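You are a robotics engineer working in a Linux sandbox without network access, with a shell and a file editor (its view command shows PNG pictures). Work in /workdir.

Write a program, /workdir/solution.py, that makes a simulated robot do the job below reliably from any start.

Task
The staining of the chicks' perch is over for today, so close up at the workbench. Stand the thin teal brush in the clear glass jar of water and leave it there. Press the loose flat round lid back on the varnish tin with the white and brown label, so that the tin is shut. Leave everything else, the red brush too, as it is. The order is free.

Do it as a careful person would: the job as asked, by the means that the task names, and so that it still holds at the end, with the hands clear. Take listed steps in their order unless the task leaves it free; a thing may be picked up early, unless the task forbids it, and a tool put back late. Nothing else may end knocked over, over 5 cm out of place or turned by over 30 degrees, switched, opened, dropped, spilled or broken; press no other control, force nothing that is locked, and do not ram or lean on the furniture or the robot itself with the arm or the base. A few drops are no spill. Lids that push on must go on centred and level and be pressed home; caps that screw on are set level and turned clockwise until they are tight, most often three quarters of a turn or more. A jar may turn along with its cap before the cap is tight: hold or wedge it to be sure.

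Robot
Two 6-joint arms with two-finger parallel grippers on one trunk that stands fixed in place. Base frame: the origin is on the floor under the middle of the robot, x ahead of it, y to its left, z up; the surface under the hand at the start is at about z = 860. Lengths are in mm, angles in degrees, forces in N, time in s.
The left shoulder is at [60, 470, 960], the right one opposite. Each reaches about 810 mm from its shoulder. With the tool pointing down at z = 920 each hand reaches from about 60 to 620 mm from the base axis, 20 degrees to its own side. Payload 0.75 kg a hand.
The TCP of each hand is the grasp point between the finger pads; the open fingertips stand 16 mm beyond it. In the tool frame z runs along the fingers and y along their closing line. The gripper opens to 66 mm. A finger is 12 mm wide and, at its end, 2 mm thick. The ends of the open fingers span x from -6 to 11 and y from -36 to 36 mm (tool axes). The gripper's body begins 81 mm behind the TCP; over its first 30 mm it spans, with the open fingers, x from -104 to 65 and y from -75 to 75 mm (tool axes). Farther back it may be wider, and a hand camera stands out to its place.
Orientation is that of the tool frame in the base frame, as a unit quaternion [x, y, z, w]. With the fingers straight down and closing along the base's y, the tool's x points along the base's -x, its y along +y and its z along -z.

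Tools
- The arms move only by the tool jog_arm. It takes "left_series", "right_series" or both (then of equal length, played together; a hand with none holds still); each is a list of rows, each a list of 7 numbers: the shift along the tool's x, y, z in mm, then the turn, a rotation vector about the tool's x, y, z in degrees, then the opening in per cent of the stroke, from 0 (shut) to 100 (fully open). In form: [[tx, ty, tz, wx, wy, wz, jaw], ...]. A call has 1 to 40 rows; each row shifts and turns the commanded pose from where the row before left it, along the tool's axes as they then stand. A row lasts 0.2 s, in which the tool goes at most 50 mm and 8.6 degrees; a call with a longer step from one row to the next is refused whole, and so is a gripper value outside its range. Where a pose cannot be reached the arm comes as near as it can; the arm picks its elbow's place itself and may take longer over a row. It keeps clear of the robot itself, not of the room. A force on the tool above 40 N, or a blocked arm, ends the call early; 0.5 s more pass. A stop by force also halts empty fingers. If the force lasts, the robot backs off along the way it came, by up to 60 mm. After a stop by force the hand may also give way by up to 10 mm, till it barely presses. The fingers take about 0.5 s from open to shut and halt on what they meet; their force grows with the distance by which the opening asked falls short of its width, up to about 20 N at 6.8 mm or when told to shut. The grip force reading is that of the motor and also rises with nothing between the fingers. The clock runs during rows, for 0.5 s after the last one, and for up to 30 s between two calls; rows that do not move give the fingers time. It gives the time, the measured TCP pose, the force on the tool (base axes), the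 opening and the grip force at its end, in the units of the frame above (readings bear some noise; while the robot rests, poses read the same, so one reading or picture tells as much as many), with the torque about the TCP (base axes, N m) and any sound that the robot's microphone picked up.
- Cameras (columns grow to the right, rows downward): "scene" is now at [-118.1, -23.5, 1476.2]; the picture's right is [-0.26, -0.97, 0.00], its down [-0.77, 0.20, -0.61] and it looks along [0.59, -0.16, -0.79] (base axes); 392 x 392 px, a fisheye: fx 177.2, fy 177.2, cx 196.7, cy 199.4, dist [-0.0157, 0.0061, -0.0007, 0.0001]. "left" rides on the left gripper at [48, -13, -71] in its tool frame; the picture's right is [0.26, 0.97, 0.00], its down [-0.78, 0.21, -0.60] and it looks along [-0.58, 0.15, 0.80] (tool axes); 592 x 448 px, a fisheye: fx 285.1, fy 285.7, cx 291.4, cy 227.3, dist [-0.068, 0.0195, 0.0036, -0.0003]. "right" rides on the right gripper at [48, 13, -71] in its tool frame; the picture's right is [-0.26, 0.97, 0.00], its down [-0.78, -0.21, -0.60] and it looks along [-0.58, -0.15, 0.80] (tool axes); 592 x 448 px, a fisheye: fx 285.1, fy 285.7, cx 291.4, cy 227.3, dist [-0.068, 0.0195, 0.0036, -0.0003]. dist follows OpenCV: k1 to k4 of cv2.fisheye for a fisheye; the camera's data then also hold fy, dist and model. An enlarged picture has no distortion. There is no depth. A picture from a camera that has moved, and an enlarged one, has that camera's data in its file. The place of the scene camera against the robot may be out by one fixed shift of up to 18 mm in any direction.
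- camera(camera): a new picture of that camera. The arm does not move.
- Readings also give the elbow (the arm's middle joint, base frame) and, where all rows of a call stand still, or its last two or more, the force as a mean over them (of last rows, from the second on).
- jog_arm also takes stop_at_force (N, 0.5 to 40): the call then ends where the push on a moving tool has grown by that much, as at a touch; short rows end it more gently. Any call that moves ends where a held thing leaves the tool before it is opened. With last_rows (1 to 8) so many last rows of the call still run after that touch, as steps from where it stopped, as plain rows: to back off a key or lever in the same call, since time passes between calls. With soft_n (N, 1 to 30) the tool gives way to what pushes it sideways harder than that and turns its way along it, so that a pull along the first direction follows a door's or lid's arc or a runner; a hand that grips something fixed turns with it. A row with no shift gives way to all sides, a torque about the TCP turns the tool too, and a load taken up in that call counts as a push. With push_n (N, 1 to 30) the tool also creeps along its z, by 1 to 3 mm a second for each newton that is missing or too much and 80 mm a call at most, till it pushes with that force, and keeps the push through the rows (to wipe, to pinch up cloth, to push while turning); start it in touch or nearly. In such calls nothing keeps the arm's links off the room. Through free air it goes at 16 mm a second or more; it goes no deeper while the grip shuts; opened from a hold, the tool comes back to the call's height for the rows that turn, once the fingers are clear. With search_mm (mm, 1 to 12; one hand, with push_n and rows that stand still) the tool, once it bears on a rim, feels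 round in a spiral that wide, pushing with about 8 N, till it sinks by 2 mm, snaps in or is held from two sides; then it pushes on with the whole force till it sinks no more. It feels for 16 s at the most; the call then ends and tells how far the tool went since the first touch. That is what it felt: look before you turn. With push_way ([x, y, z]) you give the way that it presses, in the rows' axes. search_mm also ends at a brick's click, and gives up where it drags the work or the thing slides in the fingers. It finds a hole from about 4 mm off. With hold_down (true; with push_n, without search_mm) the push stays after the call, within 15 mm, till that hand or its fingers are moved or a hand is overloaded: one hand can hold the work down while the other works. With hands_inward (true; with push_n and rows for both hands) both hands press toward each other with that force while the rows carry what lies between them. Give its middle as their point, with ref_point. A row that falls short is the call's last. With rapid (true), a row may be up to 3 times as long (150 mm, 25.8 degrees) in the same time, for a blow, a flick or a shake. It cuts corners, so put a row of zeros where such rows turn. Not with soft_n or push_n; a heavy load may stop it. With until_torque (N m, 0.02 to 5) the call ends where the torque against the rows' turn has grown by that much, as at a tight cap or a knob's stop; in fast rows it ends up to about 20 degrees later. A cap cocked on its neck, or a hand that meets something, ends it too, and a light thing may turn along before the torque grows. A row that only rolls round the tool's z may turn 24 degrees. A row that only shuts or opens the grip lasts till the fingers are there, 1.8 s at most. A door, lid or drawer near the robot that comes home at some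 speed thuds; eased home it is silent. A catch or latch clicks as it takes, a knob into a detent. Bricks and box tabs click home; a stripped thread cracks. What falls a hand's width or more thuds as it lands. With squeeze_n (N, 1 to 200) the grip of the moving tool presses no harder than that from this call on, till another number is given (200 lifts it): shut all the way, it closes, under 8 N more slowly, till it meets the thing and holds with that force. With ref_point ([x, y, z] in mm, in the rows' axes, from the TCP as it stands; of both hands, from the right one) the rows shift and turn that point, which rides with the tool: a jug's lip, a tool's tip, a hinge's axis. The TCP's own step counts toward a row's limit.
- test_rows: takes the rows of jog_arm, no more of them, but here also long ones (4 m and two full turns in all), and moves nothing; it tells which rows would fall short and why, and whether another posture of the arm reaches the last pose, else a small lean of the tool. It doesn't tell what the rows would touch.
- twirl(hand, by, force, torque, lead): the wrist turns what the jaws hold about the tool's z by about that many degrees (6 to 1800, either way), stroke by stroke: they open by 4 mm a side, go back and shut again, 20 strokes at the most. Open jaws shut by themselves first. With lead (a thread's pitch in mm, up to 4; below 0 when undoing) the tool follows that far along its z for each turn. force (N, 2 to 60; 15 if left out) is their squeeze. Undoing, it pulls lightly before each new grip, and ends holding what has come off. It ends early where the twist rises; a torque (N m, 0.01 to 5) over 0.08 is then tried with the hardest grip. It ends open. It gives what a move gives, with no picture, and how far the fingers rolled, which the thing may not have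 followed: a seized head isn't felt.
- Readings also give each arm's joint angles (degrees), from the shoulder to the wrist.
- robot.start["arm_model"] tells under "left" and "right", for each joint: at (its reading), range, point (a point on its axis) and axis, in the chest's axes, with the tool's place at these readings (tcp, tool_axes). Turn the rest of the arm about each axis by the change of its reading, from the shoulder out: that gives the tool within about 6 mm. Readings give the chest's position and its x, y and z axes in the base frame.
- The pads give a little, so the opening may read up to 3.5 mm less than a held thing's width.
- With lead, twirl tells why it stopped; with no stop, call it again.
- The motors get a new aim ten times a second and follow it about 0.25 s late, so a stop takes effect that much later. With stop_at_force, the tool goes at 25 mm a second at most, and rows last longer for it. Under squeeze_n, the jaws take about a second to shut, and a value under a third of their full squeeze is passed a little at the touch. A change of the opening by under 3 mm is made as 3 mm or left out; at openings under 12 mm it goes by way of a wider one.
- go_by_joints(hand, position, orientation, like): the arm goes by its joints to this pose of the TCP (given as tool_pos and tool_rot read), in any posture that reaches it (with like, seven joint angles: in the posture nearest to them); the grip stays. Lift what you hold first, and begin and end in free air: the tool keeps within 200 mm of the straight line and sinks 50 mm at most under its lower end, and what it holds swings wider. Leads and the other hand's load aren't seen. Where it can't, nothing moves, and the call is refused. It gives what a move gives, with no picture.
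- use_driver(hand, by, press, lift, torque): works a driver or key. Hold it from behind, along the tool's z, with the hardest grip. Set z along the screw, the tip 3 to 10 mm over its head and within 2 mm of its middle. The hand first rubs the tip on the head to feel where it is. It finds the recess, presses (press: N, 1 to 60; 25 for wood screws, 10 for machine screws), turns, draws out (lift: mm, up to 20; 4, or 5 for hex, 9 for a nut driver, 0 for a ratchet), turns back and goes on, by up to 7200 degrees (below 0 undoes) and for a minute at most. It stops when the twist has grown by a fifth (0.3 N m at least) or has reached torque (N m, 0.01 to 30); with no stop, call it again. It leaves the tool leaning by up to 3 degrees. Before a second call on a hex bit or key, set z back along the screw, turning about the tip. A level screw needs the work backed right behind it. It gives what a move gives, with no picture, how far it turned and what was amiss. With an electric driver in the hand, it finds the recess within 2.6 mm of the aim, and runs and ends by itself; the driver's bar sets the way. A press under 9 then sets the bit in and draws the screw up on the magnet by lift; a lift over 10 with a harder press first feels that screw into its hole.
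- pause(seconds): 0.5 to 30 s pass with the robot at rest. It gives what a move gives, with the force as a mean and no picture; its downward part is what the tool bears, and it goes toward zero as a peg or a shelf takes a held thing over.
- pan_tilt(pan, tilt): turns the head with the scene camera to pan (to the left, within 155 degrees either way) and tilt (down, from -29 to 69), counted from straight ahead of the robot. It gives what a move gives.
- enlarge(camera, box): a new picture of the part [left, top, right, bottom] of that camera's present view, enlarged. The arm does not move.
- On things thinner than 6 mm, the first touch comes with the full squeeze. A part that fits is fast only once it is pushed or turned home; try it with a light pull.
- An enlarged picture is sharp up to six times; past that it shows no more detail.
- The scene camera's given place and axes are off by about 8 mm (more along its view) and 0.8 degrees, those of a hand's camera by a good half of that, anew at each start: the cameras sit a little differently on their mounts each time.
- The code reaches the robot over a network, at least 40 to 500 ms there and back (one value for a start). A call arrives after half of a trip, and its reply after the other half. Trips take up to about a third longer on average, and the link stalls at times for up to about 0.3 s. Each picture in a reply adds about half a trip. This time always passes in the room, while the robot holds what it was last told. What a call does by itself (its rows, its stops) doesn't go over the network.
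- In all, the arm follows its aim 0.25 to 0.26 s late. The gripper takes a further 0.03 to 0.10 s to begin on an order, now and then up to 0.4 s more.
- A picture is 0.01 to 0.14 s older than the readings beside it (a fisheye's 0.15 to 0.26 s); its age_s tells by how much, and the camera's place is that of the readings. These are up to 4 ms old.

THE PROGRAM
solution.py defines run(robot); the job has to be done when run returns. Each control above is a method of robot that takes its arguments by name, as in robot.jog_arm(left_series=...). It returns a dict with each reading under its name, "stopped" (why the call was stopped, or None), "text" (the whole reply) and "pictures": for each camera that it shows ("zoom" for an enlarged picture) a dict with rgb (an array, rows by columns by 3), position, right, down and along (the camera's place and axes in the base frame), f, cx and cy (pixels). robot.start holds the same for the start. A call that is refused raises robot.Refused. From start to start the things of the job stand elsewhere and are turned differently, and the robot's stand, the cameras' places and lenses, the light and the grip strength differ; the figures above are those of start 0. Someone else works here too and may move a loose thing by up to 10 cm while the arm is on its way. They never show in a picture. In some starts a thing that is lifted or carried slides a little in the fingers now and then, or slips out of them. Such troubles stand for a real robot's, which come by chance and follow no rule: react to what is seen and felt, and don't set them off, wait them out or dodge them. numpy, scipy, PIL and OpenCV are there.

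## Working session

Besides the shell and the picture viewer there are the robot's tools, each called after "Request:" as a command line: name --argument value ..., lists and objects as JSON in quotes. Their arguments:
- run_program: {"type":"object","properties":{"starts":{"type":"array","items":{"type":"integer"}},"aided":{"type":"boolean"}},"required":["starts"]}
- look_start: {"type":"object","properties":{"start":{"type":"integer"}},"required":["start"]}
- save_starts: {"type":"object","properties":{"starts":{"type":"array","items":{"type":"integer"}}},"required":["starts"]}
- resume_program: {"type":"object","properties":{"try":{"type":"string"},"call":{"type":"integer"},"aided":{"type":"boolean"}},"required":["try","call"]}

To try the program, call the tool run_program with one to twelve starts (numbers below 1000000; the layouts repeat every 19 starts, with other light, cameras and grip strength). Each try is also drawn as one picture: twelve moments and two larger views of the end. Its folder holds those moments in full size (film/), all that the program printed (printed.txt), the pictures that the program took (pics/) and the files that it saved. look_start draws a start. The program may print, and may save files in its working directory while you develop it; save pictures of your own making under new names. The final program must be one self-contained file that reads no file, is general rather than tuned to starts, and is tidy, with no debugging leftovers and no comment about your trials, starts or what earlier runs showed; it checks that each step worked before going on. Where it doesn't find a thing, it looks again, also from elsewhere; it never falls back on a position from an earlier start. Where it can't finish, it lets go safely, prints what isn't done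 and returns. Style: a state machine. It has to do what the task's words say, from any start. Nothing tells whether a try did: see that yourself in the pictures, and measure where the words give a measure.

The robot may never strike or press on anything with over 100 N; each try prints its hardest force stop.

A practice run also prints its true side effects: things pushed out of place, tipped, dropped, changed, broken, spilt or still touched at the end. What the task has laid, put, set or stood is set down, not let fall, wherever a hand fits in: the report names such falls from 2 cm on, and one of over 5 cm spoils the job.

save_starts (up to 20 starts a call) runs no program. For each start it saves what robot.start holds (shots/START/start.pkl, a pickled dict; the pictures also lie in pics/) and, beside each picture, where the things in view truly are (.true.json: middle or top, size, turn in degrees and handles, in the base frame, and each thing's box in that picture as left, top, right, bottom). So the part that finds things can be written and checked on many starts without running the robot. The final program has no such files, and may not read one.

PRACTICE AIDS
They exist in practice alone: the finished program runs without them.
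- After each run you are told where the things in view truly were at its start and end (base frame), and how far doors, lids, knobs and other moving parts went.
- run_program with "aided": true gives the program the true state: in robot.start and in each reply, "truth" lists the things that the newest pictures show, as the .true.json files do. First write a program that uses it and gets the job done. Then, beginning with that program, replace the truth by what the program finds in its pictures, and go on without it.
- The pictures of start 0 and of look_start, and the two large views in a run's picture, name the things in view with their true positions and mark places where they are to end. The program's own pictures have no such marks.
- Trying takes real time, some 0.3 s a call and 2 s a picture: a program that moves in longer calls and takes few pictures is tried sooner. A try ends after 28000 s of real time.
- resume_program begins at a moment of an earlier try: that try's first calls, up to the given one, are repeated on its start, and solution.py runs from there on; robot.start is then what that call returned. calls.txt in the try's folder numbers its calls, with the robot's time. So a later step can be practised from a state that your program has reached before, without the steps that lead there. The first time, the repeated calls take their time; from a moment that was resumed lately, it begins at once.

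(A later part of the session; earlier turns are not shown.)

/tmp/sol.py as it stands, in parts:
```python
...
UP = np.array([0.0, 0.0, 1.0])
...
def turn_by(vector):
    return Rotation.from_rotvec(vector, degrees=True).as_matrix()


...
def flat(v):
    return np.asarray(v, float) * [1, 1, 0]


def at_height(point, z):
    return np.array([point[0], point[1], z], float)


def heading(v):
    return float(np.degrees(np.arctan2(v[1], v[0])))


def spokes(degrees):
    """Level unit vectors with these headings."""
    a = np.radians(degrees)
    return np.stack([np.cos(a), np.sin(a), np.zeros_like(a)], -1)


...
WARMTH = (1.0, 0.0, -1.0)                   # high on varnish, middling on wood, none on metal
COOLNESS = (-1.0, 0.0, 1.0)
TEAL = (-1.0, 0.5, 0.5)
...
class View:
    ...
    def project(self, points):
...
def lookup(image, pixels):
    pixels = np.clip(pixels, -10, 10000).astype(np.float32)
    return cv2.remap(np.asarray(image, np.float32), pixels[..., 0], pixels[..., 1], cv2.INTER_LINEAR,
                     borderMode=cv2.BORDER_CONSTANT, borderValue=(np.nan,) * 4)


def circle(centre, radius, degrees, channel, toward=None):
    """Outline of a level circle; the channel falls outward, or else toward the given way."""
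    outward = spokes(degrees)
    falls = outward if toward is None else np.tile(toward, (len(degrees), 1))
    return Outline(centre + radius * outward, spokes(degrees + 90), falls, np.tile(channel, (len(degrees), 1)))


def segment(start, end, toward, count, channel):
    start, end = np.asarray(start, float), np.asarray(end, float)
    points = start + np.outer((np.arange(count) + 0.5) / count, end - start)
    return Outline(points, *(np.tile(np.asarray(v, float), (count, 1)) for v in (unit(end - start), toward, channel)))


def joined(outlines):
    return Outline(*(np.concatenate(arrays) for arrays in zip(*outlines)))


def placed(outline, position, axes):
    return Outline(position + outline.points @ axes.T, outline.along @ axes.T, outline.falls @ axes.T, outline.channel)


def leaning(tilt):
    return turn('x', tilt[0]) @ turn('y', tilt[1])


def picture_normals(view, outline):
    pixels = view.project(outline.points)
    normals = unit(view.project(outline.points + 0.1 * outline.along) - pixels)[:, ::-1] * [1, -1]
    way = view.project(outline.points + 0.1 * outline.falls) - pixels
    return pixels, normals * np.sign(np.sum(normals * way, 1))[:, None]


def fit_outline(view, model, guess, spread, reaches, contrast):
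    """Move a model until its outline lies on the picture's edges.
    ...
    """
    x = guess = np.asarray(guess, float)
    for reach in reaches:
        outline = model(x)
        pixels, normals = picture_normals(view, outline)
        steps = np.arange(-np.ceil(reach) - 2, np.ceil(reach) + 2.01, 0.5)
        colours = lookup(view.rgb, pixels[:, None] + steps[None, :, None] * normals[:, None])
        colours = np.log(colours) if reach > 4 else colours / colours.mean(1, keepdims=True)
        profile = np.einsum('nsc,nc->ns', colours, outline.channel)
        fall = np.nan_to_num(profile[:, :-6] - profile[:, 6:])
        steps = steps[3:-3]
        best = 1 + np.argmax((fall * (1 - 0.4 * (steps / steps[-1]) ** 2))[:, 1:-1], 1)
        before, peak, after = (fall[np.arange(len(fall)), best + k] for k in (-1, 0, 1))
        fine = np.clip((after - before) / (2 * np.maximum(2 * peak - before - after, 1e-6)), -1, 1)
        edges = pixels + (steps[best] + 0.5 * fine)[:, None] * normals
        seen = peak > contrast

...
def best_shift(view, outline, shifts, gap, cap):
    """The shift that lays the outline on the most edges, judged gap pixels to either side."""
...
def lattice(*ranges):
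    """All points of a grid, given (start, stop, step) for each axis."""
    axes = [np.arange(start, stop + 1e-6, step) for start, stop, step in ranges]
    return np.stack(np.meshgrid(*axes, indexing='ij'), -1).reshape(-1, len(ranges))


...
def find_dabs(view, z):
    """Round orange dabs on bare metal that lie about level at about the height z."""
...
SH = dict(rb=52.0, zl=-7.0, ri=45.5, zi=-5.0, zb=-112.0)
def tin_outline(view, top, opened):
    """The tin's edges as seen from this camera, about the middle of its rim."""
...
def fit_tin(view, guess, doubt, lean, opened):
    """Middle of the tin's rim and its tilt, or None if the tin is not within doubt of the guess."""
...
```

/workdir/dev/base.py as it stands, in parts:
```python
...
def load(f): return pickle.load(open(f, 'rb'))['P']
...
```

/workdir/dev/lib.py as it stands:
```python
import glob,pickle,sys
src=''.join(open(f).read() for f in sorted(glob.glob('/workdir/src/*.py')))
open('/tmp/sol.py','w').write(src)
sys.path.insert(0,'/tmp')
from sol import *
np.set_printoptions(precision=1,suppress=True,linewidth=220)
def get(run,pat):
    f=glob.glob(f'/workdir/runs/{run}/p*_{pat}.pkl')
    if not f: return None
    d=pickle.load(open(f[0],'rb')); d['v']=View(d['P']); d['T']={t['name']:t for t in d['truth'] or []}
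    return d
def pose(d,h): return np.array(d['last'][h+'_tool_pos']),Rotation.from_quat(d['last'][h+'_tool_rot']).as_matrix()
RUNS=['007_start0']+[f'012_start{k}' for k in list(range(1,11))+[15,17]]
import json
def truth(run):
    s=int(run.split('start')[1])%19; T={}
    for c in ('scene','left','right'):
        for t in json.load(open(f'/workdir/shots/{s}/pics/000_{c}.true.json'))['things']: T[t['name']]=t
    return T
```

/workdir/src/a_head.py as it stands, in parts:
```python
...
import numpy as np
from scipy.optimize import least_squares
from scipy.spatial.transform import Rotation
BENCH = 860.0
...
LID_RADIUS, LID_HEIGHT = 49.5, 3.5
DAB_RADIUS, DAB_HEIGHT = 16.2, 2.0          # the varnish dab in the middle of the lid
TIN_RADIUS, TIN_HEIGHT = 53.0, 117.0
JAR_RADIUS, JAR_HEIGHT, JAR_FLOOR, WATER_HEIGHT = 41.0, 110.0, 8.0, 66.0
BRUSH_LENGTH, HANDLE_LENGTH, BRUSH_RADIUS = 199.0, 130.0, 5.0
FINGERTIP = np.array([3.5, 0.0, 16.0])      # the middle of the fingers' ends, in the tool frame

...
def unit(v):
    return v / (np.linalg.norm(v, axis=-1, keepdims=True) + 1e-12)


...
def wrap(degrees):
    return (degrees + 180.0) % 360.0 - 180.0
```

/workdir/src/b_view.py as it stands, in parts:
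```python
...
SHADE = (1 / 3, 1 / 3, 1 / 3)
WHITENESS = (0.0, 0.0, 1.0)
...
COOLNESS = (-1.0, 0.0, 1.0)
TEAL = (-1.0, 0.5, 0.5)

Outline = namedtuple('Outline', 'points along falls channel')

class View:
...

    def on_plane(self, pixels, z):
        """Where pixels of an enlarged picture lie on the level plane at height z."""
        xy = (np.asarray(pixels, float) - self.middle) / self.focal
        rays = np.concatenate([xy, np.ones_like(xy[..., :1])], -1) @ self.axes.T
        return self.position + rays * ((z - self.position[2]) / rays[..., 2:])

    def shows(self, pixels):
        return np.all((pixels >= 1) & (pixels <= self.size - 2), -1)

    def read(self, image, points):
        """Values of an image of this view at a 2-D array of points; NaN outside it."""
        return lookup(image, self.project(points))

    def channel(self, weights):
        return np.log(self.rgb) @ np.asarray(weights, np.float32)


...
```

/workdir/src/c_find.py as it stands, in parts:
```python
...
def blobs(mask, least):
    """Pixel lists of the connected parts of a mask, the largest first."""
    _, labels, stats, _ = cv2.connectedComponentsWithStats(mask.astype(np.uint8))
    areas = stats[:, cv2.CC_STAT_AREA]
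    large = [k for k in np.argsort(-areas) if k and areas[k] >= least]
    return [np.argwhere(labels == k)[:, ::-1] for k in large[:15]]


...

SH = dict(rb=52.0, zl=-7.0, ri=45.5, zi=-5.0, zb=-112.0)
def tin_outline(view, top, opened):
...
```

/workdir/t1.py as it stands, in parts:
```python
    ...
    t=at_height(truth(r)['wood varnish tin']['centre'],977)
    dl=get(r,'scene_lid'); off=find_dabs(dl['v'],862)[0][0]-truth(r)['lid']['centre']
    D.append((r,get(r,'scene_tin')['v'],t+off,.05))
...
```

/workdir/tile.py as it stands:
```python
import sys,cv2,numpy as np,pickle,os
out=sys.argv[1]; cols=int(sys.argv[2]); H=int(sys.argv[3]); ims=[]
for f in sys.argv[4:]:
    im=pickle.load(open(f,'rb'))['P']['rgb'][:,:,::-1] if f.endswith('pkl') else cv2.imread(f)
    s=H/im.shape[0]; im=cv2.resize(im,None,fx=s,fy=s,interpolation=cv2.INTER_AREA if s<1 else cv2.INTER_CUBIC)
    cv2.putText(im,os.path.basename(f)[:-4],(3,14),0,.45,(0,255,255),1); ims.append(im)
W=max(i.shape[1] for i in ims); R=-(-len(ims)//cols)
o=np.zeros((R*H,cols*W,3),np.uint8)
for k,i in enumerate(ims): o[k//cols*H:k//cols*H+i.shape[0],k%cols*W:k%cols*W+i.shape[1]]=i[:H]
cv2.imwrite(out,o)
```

View /workdir/start0/pics/000_scene.png

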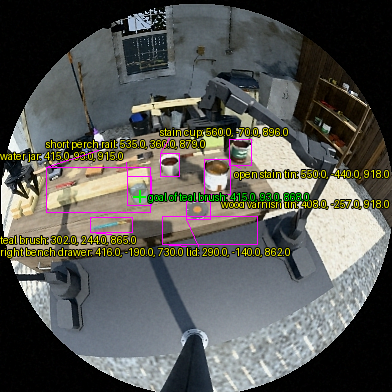

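```bash
cd /workdir && cat > /tmp/t.py <<'E'
import sys; sys.path.insert(0,'dev')
from lib import *
for s in range(19):
    T=truth(f'start{s}')
    g=lambda n: [int(v) for v in T[n]['centre'][:2]] if n in T else None
    print(s,'br',g('teal brush'),T['teal brush']['yaw'],'jar',g('water jar'),'tin',g('wood varnish tin'),'lid',g('lid'),'rail',g('short perch rail'),'cup',g('stain cup'))
E
python /tmp/t.py; python tile.py v/a.png 4 392 runs/012_start{1,6,9,15}/p0[2-4]*.pkl; cat runs/012_start1/calls.txt | head -5; python - <<'E'
import json
print(json.dumps(json.load(open('/workdir/shots/0/pics/000_scene.true.json')))[:1800])
E
```

```text
0 br [302, 244] -90.0 jar [415, 93] tin [408, -257] lid [290, -140] rail [535, 360] cup [560, -70]
1 br [270, 246] -134.0 jar [423, 247] tin [409, 37] lid [290, -40] rail None cup None
2 br [256, 140] 125.0 jar [414, 111] tin [457, -210] lid [290, -140] rail None cup [560, -70]
3 br [276, 167] 94.0 jar [414, 99] tin [424, -155] lid [290, -90] rail None cup [560, -20]
4 br [338, 216] -169.0 jar [408, 15] tin [431, -200] lid [290, -140] rail None cup [560, -70]
5 br [265, 128] -112.0 jar [410, 153] tin [492, -177] lid [290, -90] rail [535, 410] cup [560, -20]
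6 br [441, 191] 93.0 jar [371, 32] tin [427, -181] lid [290, -90] rail [535, 410] cup [560, -20]
7 br [286, 151] -88.0 jar [459, 30] tin [478, -246] lid [340, -140] rail [585, 360] cup None
8 br [344, 323] -15.0 jar [399, 130] tin [443, -14] lid [290, -40] rail None cup [560, 30]
9 br [386, 232] 117.0 jar [500, 150] tin [465, -148] lid [340, -40] rail None cup [610, 30]
10 br [323, 195] 1.0 jar [419, -13] tin [468, -249] lid [290, -190] rail [535, 310] cup [560, -120]
11 br [392, 205] -127.0 jar [371, 5] tin [485, -208] lid [290, -140] rail [535, 360] cup [560, -70]
12 br [360, 251] -176.0 jar [463, 129] tin [510, -186] lid [340, -90] rail None cup [610, -20]
13 br [318, 194] 80.0 jar [416, 9] tin [418, -229] lid [290, -190] rail [535, 310] cup [560, -120]
14 br [334, 332] -173.0 jar [410, 200] tin [424, -183] lid [290, -90] rail [535, 410] cup [560, -20]
15 br [366, 21] 167.0 jar [456, 123] tin [460, -138] lid [340, -140] rail [585, 360] cup [610, -70]
16 br [367, 283] 99.0 jar [413, -6] tin [496, -229] lid [290, -140] rail [535, 360] cup [560, -70]
17 br [255, -19] 79.0 jar [410, 114] tin [517, -257] lid [290, -190] rail [535, 310] cup [560, -120]
18 br [301, 323] 100.0 jar [421, 156] tin [424, -101] lid [290, -90] rail None cup [560, -20]
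1 1.8 s jog_arm
2 3.0 s pan_tilt
3 4.1 s pause
4 4.1 s camera
5 4.2 s enlarge
{"time_s": 0.0, "things": [{"name": "teal brush", "centre": [302.0, 244.0, 865.0], "size": [199.0, 14.0, 10.0], "yaw": -90.0, "tilt": 0, "foot_top_z": [860.0, 870.0], "box": [90, 217, 132, 232]}, {"name": "water jar", "centre": [415.0, 93.0, 915.0], "size": [82.0, 81.0, 110.0], "yaw": 65.0, "tilt": 0, "foot_top_z": [860.0, 970.0], "box": [127, 176, 151, 205]}, {"name": "wood varnish tin", "centre": [408.0, -257.0, 918.0], "size": [106.0, 106.0, 117.0], "yaw": 91.0, "tilt": 0, "foot_top_z": [860.0, 977.0], "box": [204, 159, 230, 194]}, {"name": "lid", "centre": [290.0, -140.0, 862.0], "size": [105.0, 105.0, 4.0], "yaw": -90.0, "tilt": 0, "foot_top_z": [860.0, 863.0], "box": [186, 201, 210, 219]}, {"name": "short perch rail", "centre": [535.0, 360.0, 879.0], "size": [620.0, 89.0, 38.0], "yaw": -89.0, "tilt": 0, "foot_top_z": [860.0, 898.0], "box": [46, 167, 150, 212]}, {"name": "stain cup", "centre": [560.0, -70.0, 896.0], "size": [98.0, 96.0, 72.0], "yaw": -90.0, "tilt": 0, "foot_top_z": [860.0, 932.0], "box": [160, 153, 179, 176]}, {"name": "open stain tin", "centre": [550.0, -440.0, 918.0], "size": [90.0, 88.0, 116.0], "yaw": -90.0, "tilt": 0, "foot_top_z": [860.0, 976.0], "box": [229, 139, 251, 165]}, {"name": "right bench drawer", "centre": [416.0, -190.0, 730.0], "handles": [[182.0, -190.0, 751.0]], "moves": "slides", "axis": [-1.0, 0.0, 0.0], "now": 0.0, "shut_open": [0.0, 330.0], "box": [162, 216, 257, 244]}]}
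```

View /workdir/v/a.png

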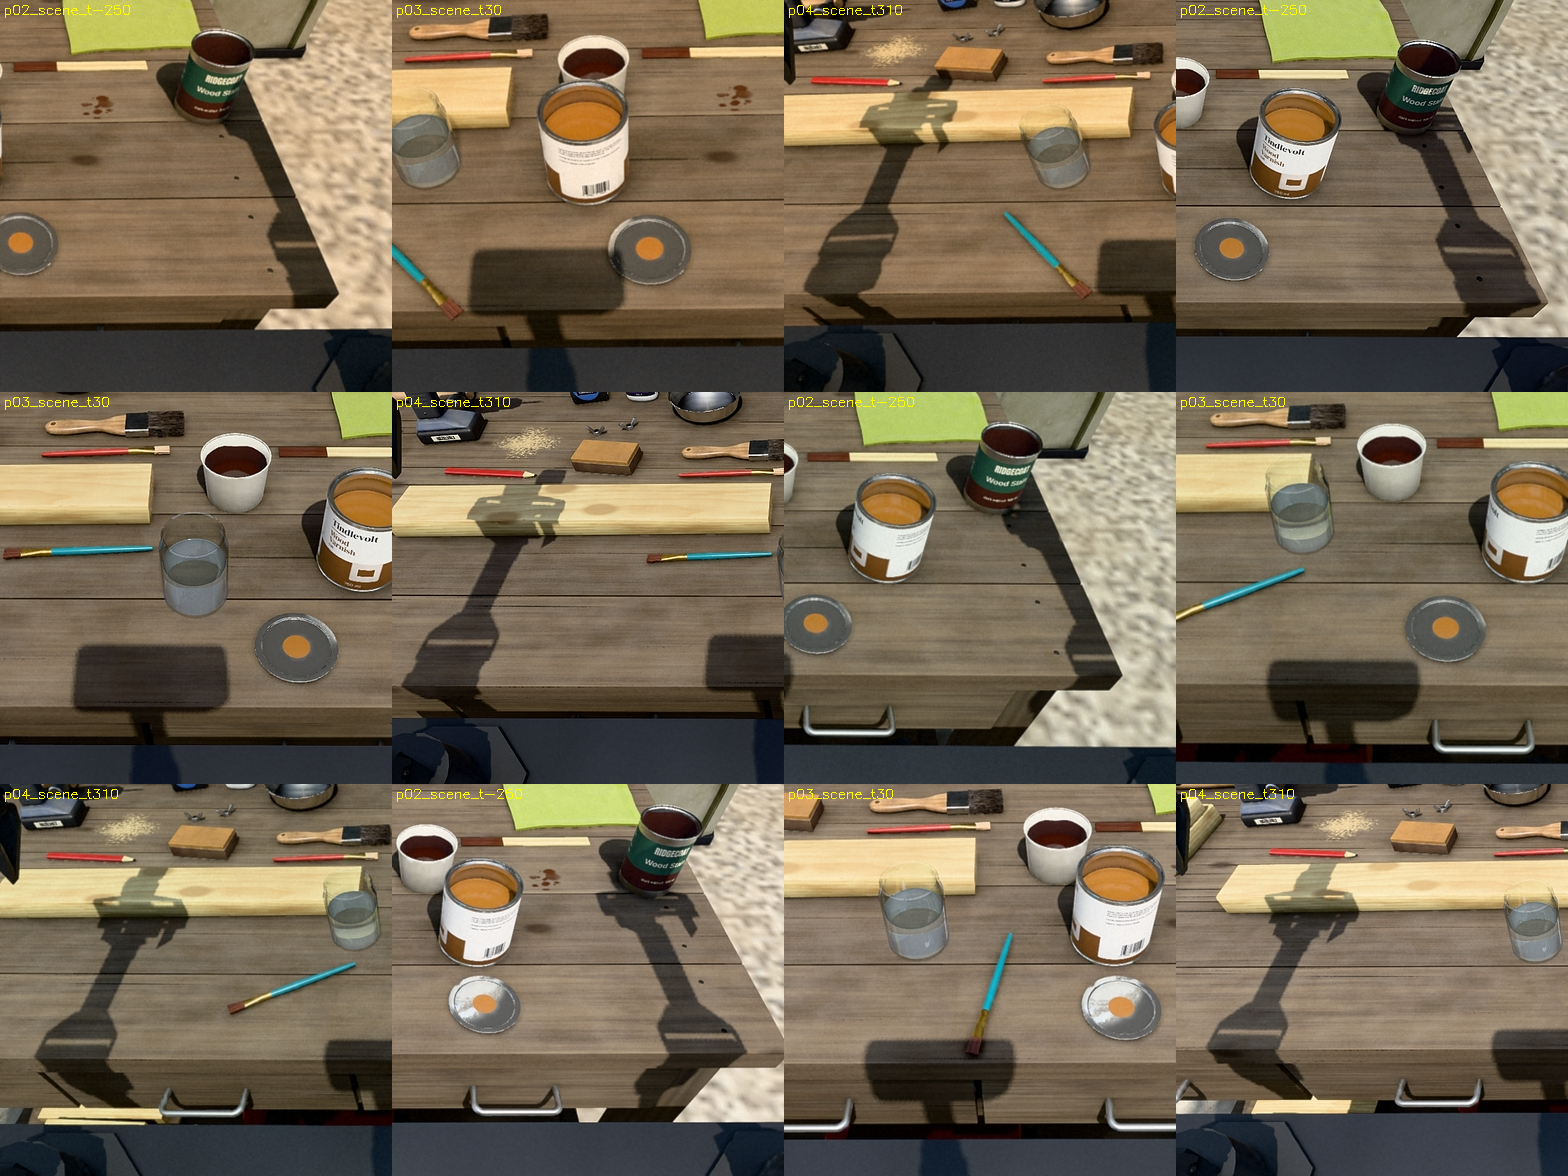

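```bash
cd /workdir && python tile.py v/a.png 5 330 runs/007_start0/p*_scene_jar.pkl runs/012_start{1,2,3,4,5,6,7,8,9,10,15,17}/p*_scene_jar.pkl  runs/012_start3/p*_scene_tin.pkl
```

```text
(no output)
```

View /workdir/v/a.png

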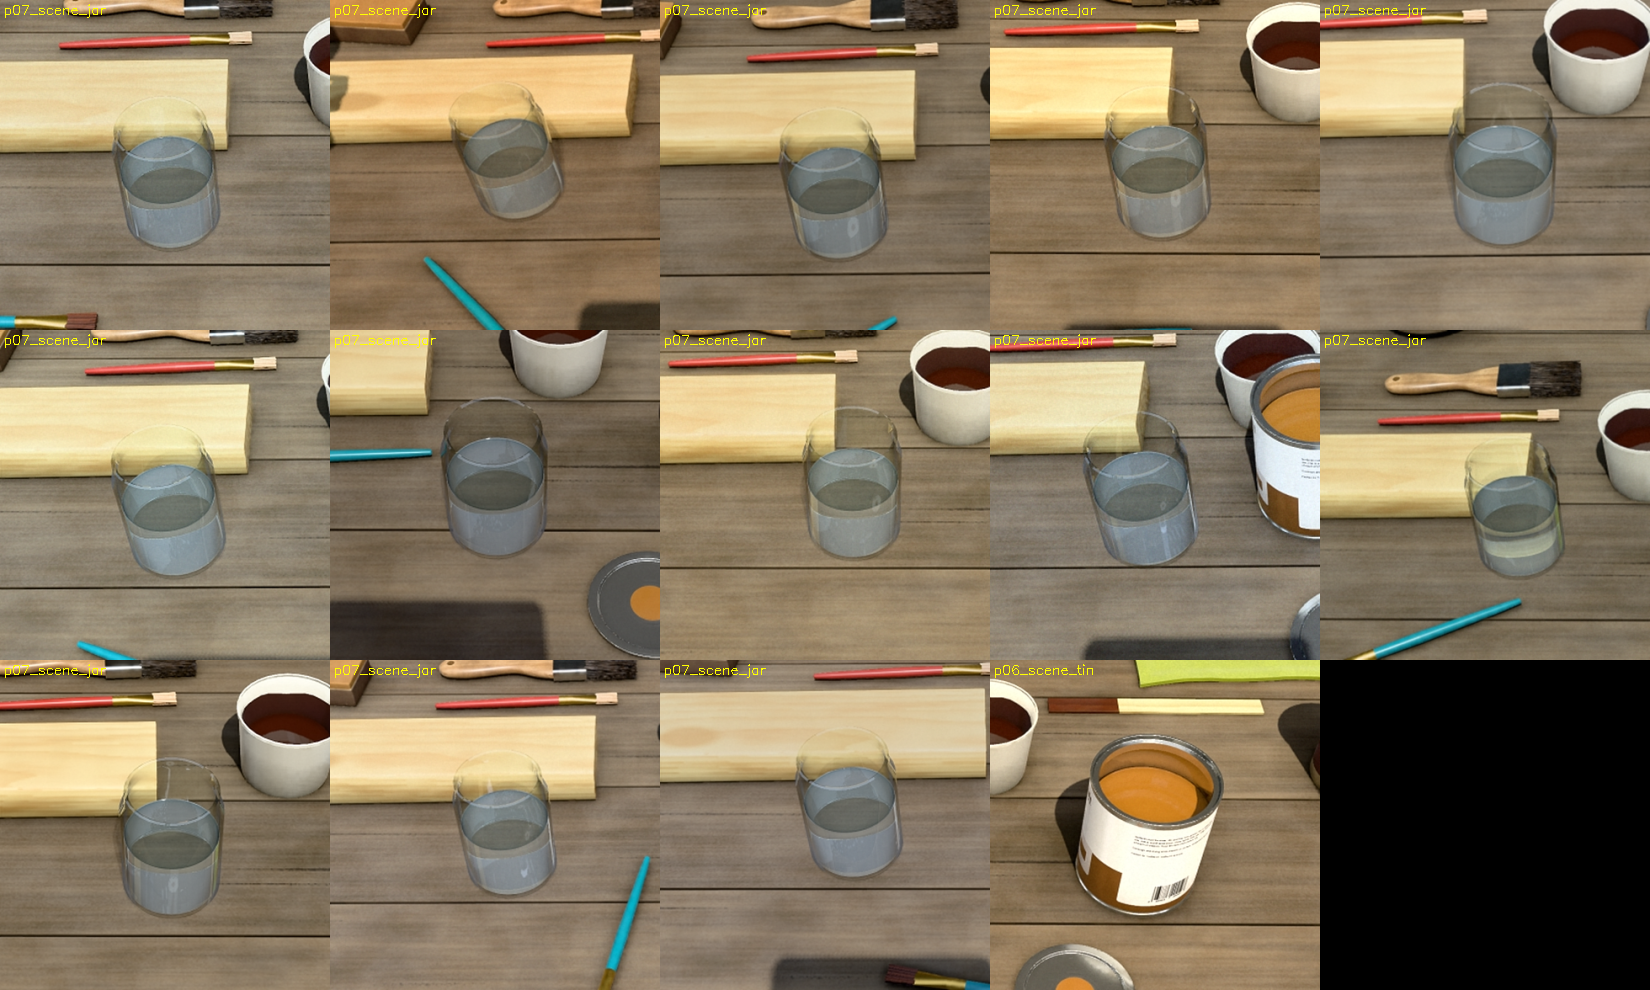

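```bash
cd /workdir && cat > /tmp/ba.py <<'E'
import sys,copy; sys.path.insert(0,'dev')
from lib import *
import sol
def edges(view,outline,reach,contrast):
    pixels, normals = picture_normals(view, outline)
    steps = np.arange(-np.ceil(reach) - 2, np.ceil(reach) + 2.01, 0.5)
    colours = lookup(view.rgb, pixels[:, None] + steps[None, :, None] * normals[:, None])
    colours = colours / colours.mean(1, keepdims=True)
    profile = np.einsum('nsc,nc->ns', colours, outline.channel)
    fall = np.nan_to_num(profile[:, :-6] - profile[:, 6:]); steps = steps[3:-3]
    best = 1 + np.argmax((fall * (1 - 0.4 * (steps / steps[-1]) ** 2))[:, 1:-1], 1)
    before, peak, after = (fall[np.arange(len(fall)), best + k] for k in (-1, 0, 1))
    fine = np.clip((after - before) / (2 * np.maximum(2 * peak - before - after, 1e-6)), -1, 1)
    return pixels + (steps[best] + 0.5 * fine)[:, None] * normals, normals, peak>contrast
def water(view,foot,r,zt,zb):
    toward=view.position-foot; f=heading(toward); half=np.degrees(np.arccos(r/np.linalg.norm(flat(toward))))
    P=[circle(zb*UP,r,f+np.linspace(-1,1,20)*half,COOLNESS),circle(zt*UP,r,f+180+np.linspace(-1,1,20)*(180-half),COOLNESS)]
    for s in(-1,1):
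        o=spokes(f+s*half); P.append(segment(r*o+zb*UP,r*o+zt*UP,o,10,COOLNESS))
    return joined(P)
def tinO(view,top,s):
    sol.SH.update(rb=s[0],zl=s[1],ri=s[2],zi=s[3],zb=s[4]); return tin_outline(view,top,True)
deg=np.arange(0,360,6.)
I=np.eye(3); obs=[]
S0=np.array([53.5,-7,46.8,-5.9,-112.7, 37.5,70,4, 16.2])
ims=[]
for k,run in enumerate(RUNS):
    T=truth(run); top=at_height(T['wood varnish tin']['centre'],977); foot=at_height(T['water jar']['centre'],860); lid=at_height(T['lid']['centre'],862)
    v=get(run,'scene_tin')['v']; tinO(v,top,S0); x,h=fit_tin(v,top,30,.5,True)
    obs.append((k,v,lambda s,v=v,top=top:top+tinO(v,top,s).points,*edges(v,placed(tinO(v,top,S0),x[:3],leaning(x[3:])),3,.12)))
    v=get(run,'scene_lid')['v']; d,t=find_dabs(v,862)[0]
    obs.append((k,v,lambda s,lid=lid:circle(lid,s[8],deg,WARMTH).points,*edges(v,placed(circle(np.zeros(3),16.2,deg,WARMTH),d,leaning(t)),2,.2)))
    D=get(run,'scene_jar'); v=D['v']; o=water(v,foot,37.5,70,4)
    f=foot+best_shift(v,placed(o,foot,I),lattice((-30,30,2),(-30,30,2),(0,0,1)),4,.3)
    x,h=fit_outline(v,lambda y:placed(water(v,foot,y[2],y[3],4),at_height(y,860),I),[*f[:2],37.5,70],10.,(8,4,3),.08)
    print(run,x-[*foot[:2],0,0],h.mean())
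    e=edges(v,placed(water(v,foot,x[2],x[3],4),at_height(x,860),I),3,.08)
    obs.append((k,v,lambda s,v=v,foot=foot:foot+water(v,foot,*s[5:8]).points,*e))
    im=D['P']['rgb'][...,::-1].copy()
    for p in e[0][e[2]]: cv2.circle(im,tuple(int(round(a)) for a in p),1,(0,0,255),-1)
    ims.append(im[80:310,100:300])
cv2.imwrite('v/a.png',np.vstack([np.hstack(ims[:6]),np.hstack(ims[6:12])]))
def res(z):
    s=z[:9]; C=z[9:].reshape(-1,6); out=[(C/[6,6,6,.6,.6,.6]).ravel()*2]
    for k,v,m,e,n,ok in obs:
        w=copy.copy(v); w.position=v.position+C[k,:3]; w.axes=turn_by(C[k,3:])@v.axes
        out.append(np.sum((w.project(m(s))-e)*n,1)[ok])
    return np.concatenate(out)
r=least_squares(res,np.r_[S0,np.zeros(6*len(RUNS))],max_nfev=8); r=least_squares(res,r.x,loss='soft_l1',max_nfev=15)
np.set_printoptions(precision=2); print(r.x[:9]); print(r.x[9:].reshape(-1,6), np.std(res(r.x)))
pickle.dump(r.x[9:].reshape(-1,6),open('/workdir/dev/camerr.pkl','wb'))
E
python /tmp/ba.py
```

```text
007_start0 [-2.7  5.2 37.9 60.2] 0.6666666666666666
012_start1 [24.   6.4 38.6 61.3] 0.7333333333333333
012_start2 [-16.   -1.7  37.7  59.5] 0.6833333333333333
012_start3 [ 6.5  2.9 38.  61.5] 0.7833333333333333
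012_start4 [  2.6 -13.8  39.6  63.1] 0.7
012_start5 [ 0.6  7.9 38.8 61.5] 0.75
012_start6 [19.1  2.8 38.5 61.3] 0.75
012_start7 [ 24.3 -21.3  38.8  62.3] 0.75
012_start8 [ 9.6 22.1 39.2 61.5] 0.7333333333333333
012_start9 [ -4.6 -14.7  37.7  61.1] 0.7
012_start10 [-8.3 -1.5 38.5 61.6] 0.65
012_start15 [13.5  3.  38.5 59.7] 0.65
012_start17 [ 28.1 -10.2  38.4  61.3] 0.6833333333333333
[  53.27   -5.8    46.53   -3.96 -110.1    38.42   62.2     5.99   16.06]
[[ -0.74  -6.6    2.58   0.01  -0.17   0.1 ]
 [-11.75 -11.04  -1.67   0.83   0.69  -0.12]
 [ -2.82  -4.7    2.14   0.64  -0.95  -0.21]
 [ -2.24   4.56   5.42  -0.64   0.38  -0.07]
 [ 17.64   9.86 -18.73   0.57   0.18  -0.17]
 [  6.29  -3.41  -8.38   0.05  -0.05  -0.27]
 [-13.02  -1.3   -0.12  -0.13   0.27  -0.  ]
 [ -7.87   8.92  -5.56   0.66   0.48   0.58]
 [  6.06 -10.34  -6.58  -0.21   0.53  -0.68]
 [  2.28   9.96   0.18   0.02  -0.22   0.4 ]
 [ 15.17  -6.04  -5.52   0.33   0.05   0.45]
 [-14.52  -4.74   1.84   0.24  -0.04  -0.08]
 [-17.7    0.63   1.66   0.61   0.57   0.44]] 0.9336617918021413
```

View /workdir/v/a.png

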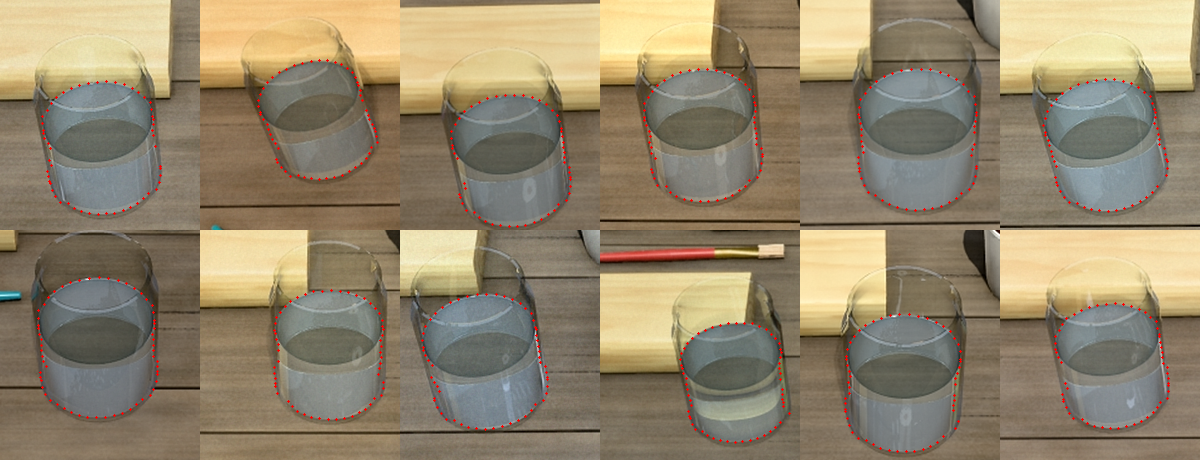

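```bash
cd /workdir
cat > /tmp/t.py <<'E'
import sys; sys.path.insert(0,'dev')
from lib import *
C=pickle.load(open('dev/camerr.pkl','rb')); ims=[]
for k,run in enumerate(RUNS):
    T=truth(run)['teal brush']; d=get(run,'scene_br'); v=d['v']; v.position=v.position+C[k,:3]; v.axes=turn_by(C[k,3:])@v.axes
    G=lattice((-20,20,.25),(-110,110,.25)); X=T['centre']+G[:,1:]*spokes(T['yaw'])+G[:,:1]*spokes(T['yaw']+90)
    im=v.read(v.rgb,X.reshape(161,-1,3))
    t=np.log(im)@np.array(TEAL); m=t>0.6; w=m.sum(0)/4; s=np.arange(-110,110.1,.25)
    print(run,s[w>1][[0,-1]],w[np.searchsorted(s,np.arange(-95,40,15))],np.nanmedian(im[m],0),np.nanmedian(im[~m],0),np.nanpercentile(t[m],[10,50,90]))
    ims.append(np.nan_to_num(im-12)[...,::-1])
cv2.imwrite('v/a.png',np.hstack([np.vstack(ims[:5]),np.vstack(ims[8:13])]))
E
python /tmp/t.py
```

```text
007_start0 [-99.  35.] [ 6.2  8.5  9.2 10.5 11.  11.5 12.8 12.2 11.8] [ 49.1 185.8 208.1] [145.6 133.5 114.7] [0.9 1.3 1.8]
012_start1 [-100.8   31.8] [5.  6.8 7.  8.  8.5 9.2 9.8 9.2 9. ] [ 36.9 162.5 166.2] [139.7 115.1  86.6] [0.9 1.5 1.8]
012_start2 [-99.8  34.5] [ 6.8  8.5  9.5 10.8 12.2 13.2 13.5 12.8 12.8] [ 33.6 109.5 129.2] [105.8  85.3  62.3] [0.9 1.2 1.6]
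012_start3 [-99.8  35.5] [ 7.2  9.5 10.5 11.2 11.8 12.8 13.2 11.5 11. ] [ 34.3 115.8 131.7] [143.5 118.1  86.6] [0.8 1.2 1.5]
012_start4 [-101.   33.] [ 5.5  7.2  7.8  8.5  8.8  9.8 10.  10.   9.5] [ 33.6 176.7 193.4] [142.3 128.4 109.3] [0.9 1.7 2.3]
012_start5 [-100.5   34.2] [ 6.   8.   8.2  9.5 11.8 12.2 13.2 12.5 12. ] [ 33.4 131.9 158.4] [73.8 72.3 64.5] [0.9 1.5 1.8]
012_start6 [-98.   37.2] [ 7.2  9.   9.5 10.  11.  12.  14.  13.8 13.2] [ 48.6 150.7 163.6] [123.6 109.3  89.7] [0.7 1.1 1.6]
012_start7 [-100.    34.2] [ 6.5  8.2  9.2 10.  10.5 11.2 12.8 12.5 12. ] [ 47.2 155.4 167.1] [154.6 137.5 108.1] [0.9 1.2 1.6]
012_start8 [-100.5   37. ] [ 7.8  9.5 10.8 11.2 12.  12.8 13.2 12.8 12.5] [ 22.8 168.1 190.9] [133.5 123.8 110.1] [1.  1.8 2.4]
012_start9 [-99.   34.8] [ 8.  10.2 10.5 11.8 13.8 13.2 12.  11.2 10.5] [ 51.3 158.6 171. ] [128.3 117.5  97.7] [0.7 1.1 1.5]
012_start10 [-100.8   37.2] [ 6.   7.8  8.2  9.  10.  10.2 10.8 10.2  9.8] [ 25.7 171.3 187.4] [135.5 120.3  99.7] [1.  1.9 2.4]
012_start15 [-101.    32.8] [5.2 7.5 7.8 8.2 9.  9.2 9.8 9.5 9.2] [ 29.5 176.5 196.1] [136.  121.6 104.3] [0.9 1.9 2.3]
012_start17 [-99.   35.5] [ 5.   7.   7.5  8.2  9.2 10.  10.8 12.  12.8] [ 43.3 154.8 174.3] [114.7 108.6  90.5] [0.7 1.2 1.7][ WARN:0@0.600] global loadsave.cpp:1063 imwrite_ Unsupported depth image for selected encoder is fallbacked to CV_8U.
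```

View /workdir/v/a.png

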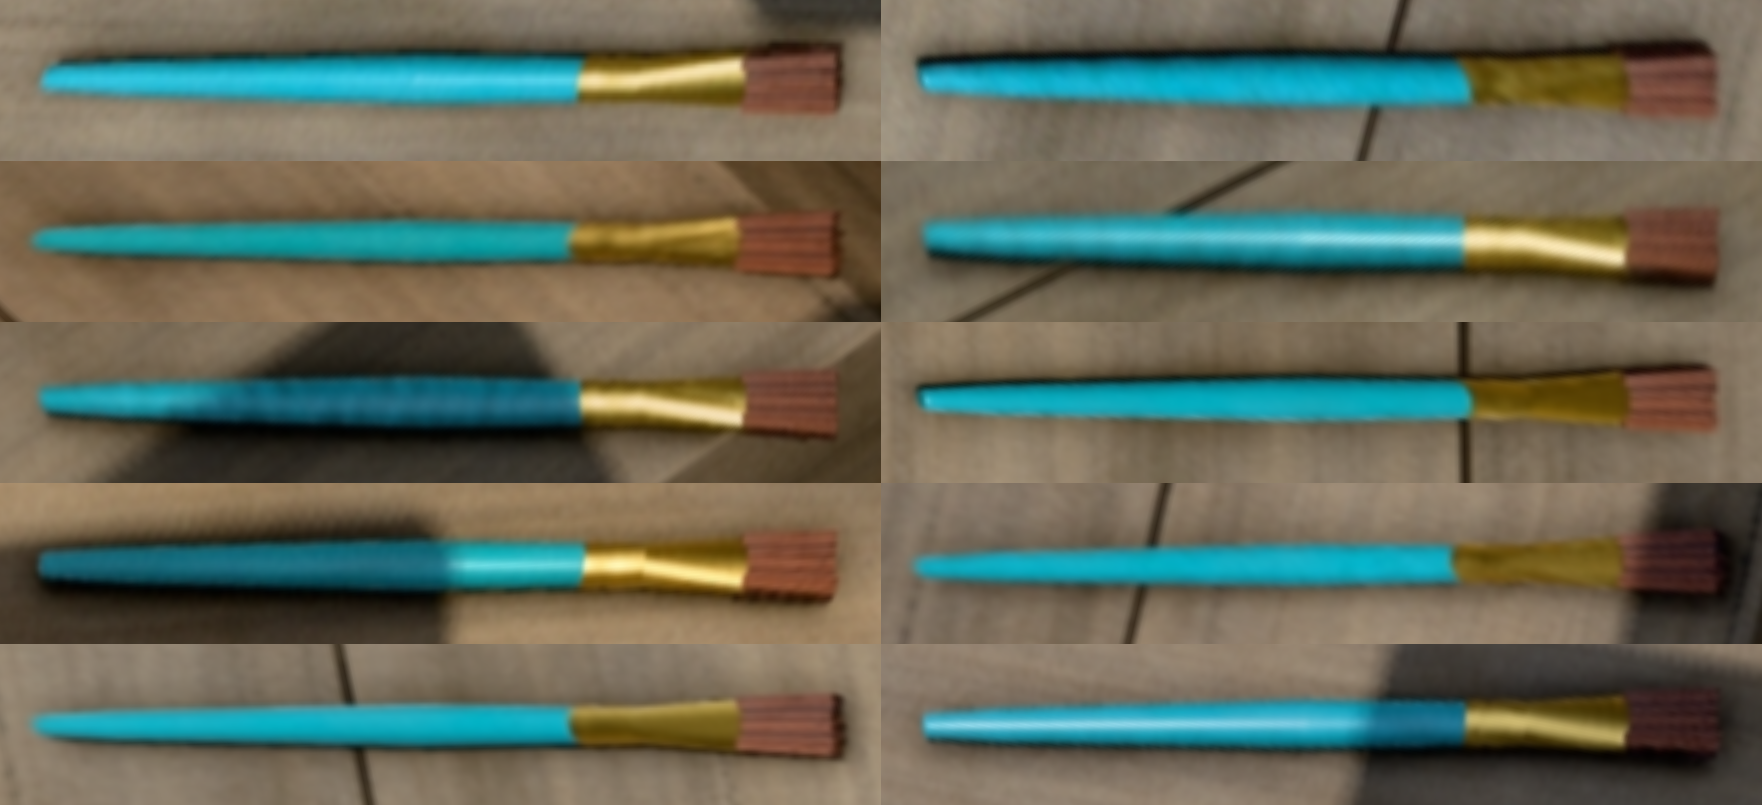

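```bash
cd /workdir && python - <<'E'
import re
a=open('src/a_head.py').read()
a=a.replace('''DAB_RADIUS, DAB_HEIGHT = 16.2, 2.0 ''','''DAB_RADIUS, DAB_HEIGHT = 16.1, 2.0 ''')
a=a.replace('''TIN_RADIUS, TIN_HEIGHT = 53.0, 117.0
JAR_RADIUS, JAR_HEIGHT, JAR_FLOOR, WATER_HEIGHT = 41.0, 110.0, 8.0, 66.0
BRUSH_LENGTH, HANDLE_LENGTH, BRUSH_RADIUS = 199.0, 130.0, 5.0
''','''TIN_RADIUS, TIN_HEIGHT = 53.2, 117.0
OPENING_RADIUS, OPENING_DEPTH = 46.5, 4.0
LABEL_TOP, LABEL_BOTTOM = 5.8, 110.1        # below the tin's rim
JAR_RADIUS, JAR_HEIGHT, JAR_FLOOR, MOUTH_RADIUS = 41.0, 110.0, 6.0, 34.0
WATER_RADIUS, WATER_HEIGHT = 38.4, 62.2
BRUSH_LENGTH, HANDLE_LENGTH, BRUSH_RADIUS = 199.0, 134.0, 5.0
''')
open('src/a_head.py','w').write(a)
b=open('src/b_view.py').read()
b=b.replace('''TEAL = (-1.0, 0.5, 0.5)
''','''TEAL = (-1.0, 0.5, 0.5)
GOLD = (0.0, 1.0, -1.0)
''')
i=b.index('    def on_plane'); j=b.index('    def shows')
b=b[:i]+'''    def rays(self, pixels):
        xy = (np.asarray(pixels, float) - self.middle) / self.focal
        return unit(np.concatenate([xy, np.ones_like(xy[..., :1])], -1)) @ self.axes.T

    def on_plane(self, pixels, z):
        """Where pixels of an enlarged picture lie on the level plane at height z."""
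        rays = self.rays(pixels)
        return self.position + rays * ((z - self.position[2]) / rays[..., 2:])

    def levelled(self, point, z):
        """The point at height z that looks the same as the given one."""
        return self.on_plane(self.project(point), z)

'''+b[j:]
open('src/b_view.py','w').write(b)
c=open('src/c_find.py').read()
c=c[:c.index('SH = dict')]+'''def facing(view, centre, radius):
    """Heading from an upright cylinder to the camera, and half the arc that the camera sees."""
    toward = flat(view.position - centre)
    return heading(toward), np.degrees(np.arccos(min(0.9, radius / np.linalg.norm(toward))))


def scan(view, shape, z, gap, cap):
    """The place at height z, anywhere in the view, where an outline fits best."""
    middle = view.on_plane(view.size / 2, z)
    gap *= view.focal[0] / np.linalg.norm(middle - view.position)
    step = max(gap, view.size[0] / 150)
    places = view.on_plane(lattice((0, view.size[0], step), (0, view.size[1], step)), z)
    return middle + best_shift(view, placed(shape(view, middle), middle, np.eye(3)), places - middle, gap, cap)


def tin_outline(view, top):
    """The edges of the tin's label about the middle of its rim: top, both sides, bottom."""
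    toward, half = facing(view, top, TIN_RADIUS)
    front = toward + np.linspace(-0.9, 0.9, 24) * half
    sides = [segment(TIN_RADIUS * out - 12 * UP, TIN_RADIUS * out - 64 * UP, out, 24, WHITENESS)
             for out in spokes(toward + np.array([-half, half]))]
    return joined([circle(-LABEL_TOP * UP, TIN_RADIUS, front, WHITENESS, UP), *sides,
                   circle(-LABEL_BOTTOM * UP, TIN_RADIUS, front, WARMTH, -UP)])


def find_tin(view):
    """Middle of the rim of the tin with the white and brown label, or None."""
    x = np.r_[scan(view, tin_outline, BENCH + TIN_HEIGHT, 3.0, 0.5), 0, 0]
    scale = view.focal[0] / np.linalg.norm(x[:3] - view.position)
    for reaches in ((4 * scale, 2 * scale), (3, 2)):
        outline = tin_outline(view, x[:3])
        x, held = fit_outline(view, lambda y: placed(outline, y[:3], leaning(y[3:])), x,
                              np.array([20, 20, 20, 0.7, 0.7]), reaches, 0.12)
    parts = held.reshape(4, -1).mean(1)
    DEBUG['tin'] = parts, x
    whole = parts.mean() > 0.5 and parts[3] > 0.3 and abs(x[2] - BENCH - TIN_HEIGHT) < 35
    return x[:3] if whole else None


def water_outline(view, foot):
    """The edges of the water in the jar, about the middle of the jar's foot."""
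    toward, half = facing(view, foot, WATER_RADIUS)
    arc = np.linspace(-1, 1, 24)
    sides = [segment(WATER_RADIUS * out + JAR_FLOOR * UP, WATER_RADIUS * out + WATER_HEIGHT * UP, out, 8, COOLNESS)
             for out in spokes(toward + np.array([-half, half]))]
    return joined([circle(JAR_FLOOR * UP, WATER_RADIUS, toward + arc * half, COOLNESS),
                   circle(WATER_HEIGHT * UP, WATER_RADIUS, toward + 180 + arc * (180 - half), COOLNESS), *sides])


def find_jar(view):
    """Middle of the foot of the water jar, or None."""
    foot = scan(view, water_outline, BENCH, 4.0, 0.2)
    scale = view.focal[0] / np.linalg.norm(foot - view.position)
    outline = water_outline(view, foot)
    x, held = fit_outline(view, lambda y: placed(outline, at_height(y, BENCH), np.eye(3)), foot[:2], 10.0,
                          (4 * scale, 3), 0.07)
    DEBUG['jar'] = held.mean(), x
    return at_height(x, BENCH) if held.mean() > 0.45 else None


def teal_mask(view):
    return (view.channel(TEAL) > 0.65) & (np.abs(view.channel(GOLD) + 0.15) < 0.25)


def main_axis(points):
    """Middle of a cloud of points, its longest way, and each point's place along and across that way."""
    middle = points.mean(0)
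    ways = np.linalg.svd(points - middle, full_matrices=False)[2]
    return middle, ways[0], (points - middle) @ ways[0], (points - middle) @ ways[1]


def find_handles(view):
    """The two ends of each thin teal stick, taken to lie on the bench."""
    found = []
    for blob in blobs(cv2.morphologyEx(teal_mask(view).astype(np.uint8), cv2.MORPH_CLOSE, np.ones((5, 5))), 60):
        middle, way, along, across = main_axis(view.on_plane(blob, BENCH + BRUSH_RADIUS))
        if 35 < np.ptp(along) < 1.25 * HANDLE_LENGTH and across.std() < BRUSH_RADIUS:
            found.append((middle + along.min() * way, middle + along.max() * way))
    return found


def find_brush(view):
    """The free end of the lying teal brush's handle and the way from there to its bristles, or None."""
    gold = view.channel(GOLD)
    for ends in find_handles(view):
        ways = unit(np.array([ends[0] - ends[1], ends[1] - ends[0]]))
        beyond = np.array(ends)[:, None] + np.arange(6.0, 36.0)[:, None] * ways[:, None]
        ferrule = np.nan_to_num(view.read(gold, beyond) - np.median(gold)).mean(1)
        k = np.argmax(ferrule)
        DEBUG['brush'] = ferrule
        if ferrule[k] > 0.15 + max(ferrule[1 - k], 0.0):
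            return ends[k] - HANDLE_LENGTH * ways[k], ways[k]
    return None


def find_edge(view, lid):
    """The x of the bench's front edge before the lid, where the top gives way to the darker face, or None."""
    grid = lattice((lid[0] - 230, lid[0] + 10, 1), (lid[1] - 200, lid[1] + 200, 4)).reshape(241, -1, 3)
    shade = view.read(view.channel(SHADE), at_height_all(grid, BENCH))
    shade = median_filter(shade, (9, 1))
    rise = np.nan_to_num(shade[6:] - shade[:-6])
    score = np.clip(rise, -0.1, 0.25).sum(1) / np.maximum(np.isfinite(shade[6:] - shade[:-6]).sum(1), 30)
    DEBUG['edge'] = grid[3:-3, 0, 0], score
    return None


def at_height_all(g, z):
    return g


DEBUG = {}
'''
c=c.replace("lid[1] + 200, 4)).reshape","lid[1] + 200, 4), (BENCH, BENCH, 1)).reshape")
open('src/c_find.py','w').write(c)
a=open('src/a_head.py').read().replace('from scipy.optimize','from scipy.ndimage import median_filter\nfrom scipy.optimize'); open('src/a_head.py','w').write(a)
E
cat > /tmp/t.py <<'E'
import sys,time; sys.path.insert(0,'dev')
from lib import *
np.set_printoptions(precision=2)
C=pickle.load(open('dev/camerr.pkl','rb'))
def V(k,pat):
    v=get(RUNS[k],pat)['v']; v.position=v.position+C[k,:3]; v.axes=turn_by(C[k,3:])@v.axes; return v
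r=lambda x:None if x is None else np.round(x,1).tolist()
import matplotlib; matplotlib.use('Agg'); import matplotlib.pyplot as plt
for k,run in enumerate(RUNS):
    T=truth(run); top=at_height(T['wood varnish tin']['centre'],977); foot=at_height(T['water jar']['centre'],860); lid=at_height(T['lid']['centre'],862)
    b=T['teal brush']; butt=b['centre']-99.5*spokes(b['yaw'])
    o=[[],[],[]]
    for pat in ('scene_t-250','scene_t30','scene_t310',0):
        t0=time.time()
        x=find_tin(V(k,pat or 'scene_tin')); o[0].append((None if x is None else r(x-top),round(DEBUG['tin'][0].mean(),2).item()))
        x=find_jar(V(k,pat or 'scene_jar')); o[1].append((None if x is None else r((x-foot)[:2]),round(DEBUG['jar'][0],2).item()))
        x=find_brush(V(k,pat or 'scene_br')); o[2].append(None if x is None else (r((x[0]-butt)[:2]),round(wrap(heading(x[1])-b['yaw'])),r(DEBUG['brush'])))
    print(run,'dab',[r(d[0]-lid) for d in find_dabs(V(k,'scene_lid'),900)],round(time.time()-t0,2))
    for l in o: print('   ',*l)
    find_edge(V(k,'scene_t30'),lid); x,s=DEBUG['edge']; plt.plot(x-lid[0]+90,s)
plt.gcf().set_size_inches(14,5); plt.grid(); plt.savefig('v/a.png')
E
python /tmp/t.py
```

```text
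Traceback (most recent call last):
  File "/tmp/t.py", line 8, in <module>
    import matplotlib; matplotlib.use('Agg'); import matplotlib.pyplot as plt
    ^^^^^^^^^^^^^^^^^
ModuleNotFoundError: No module named 'matplotlib'
```

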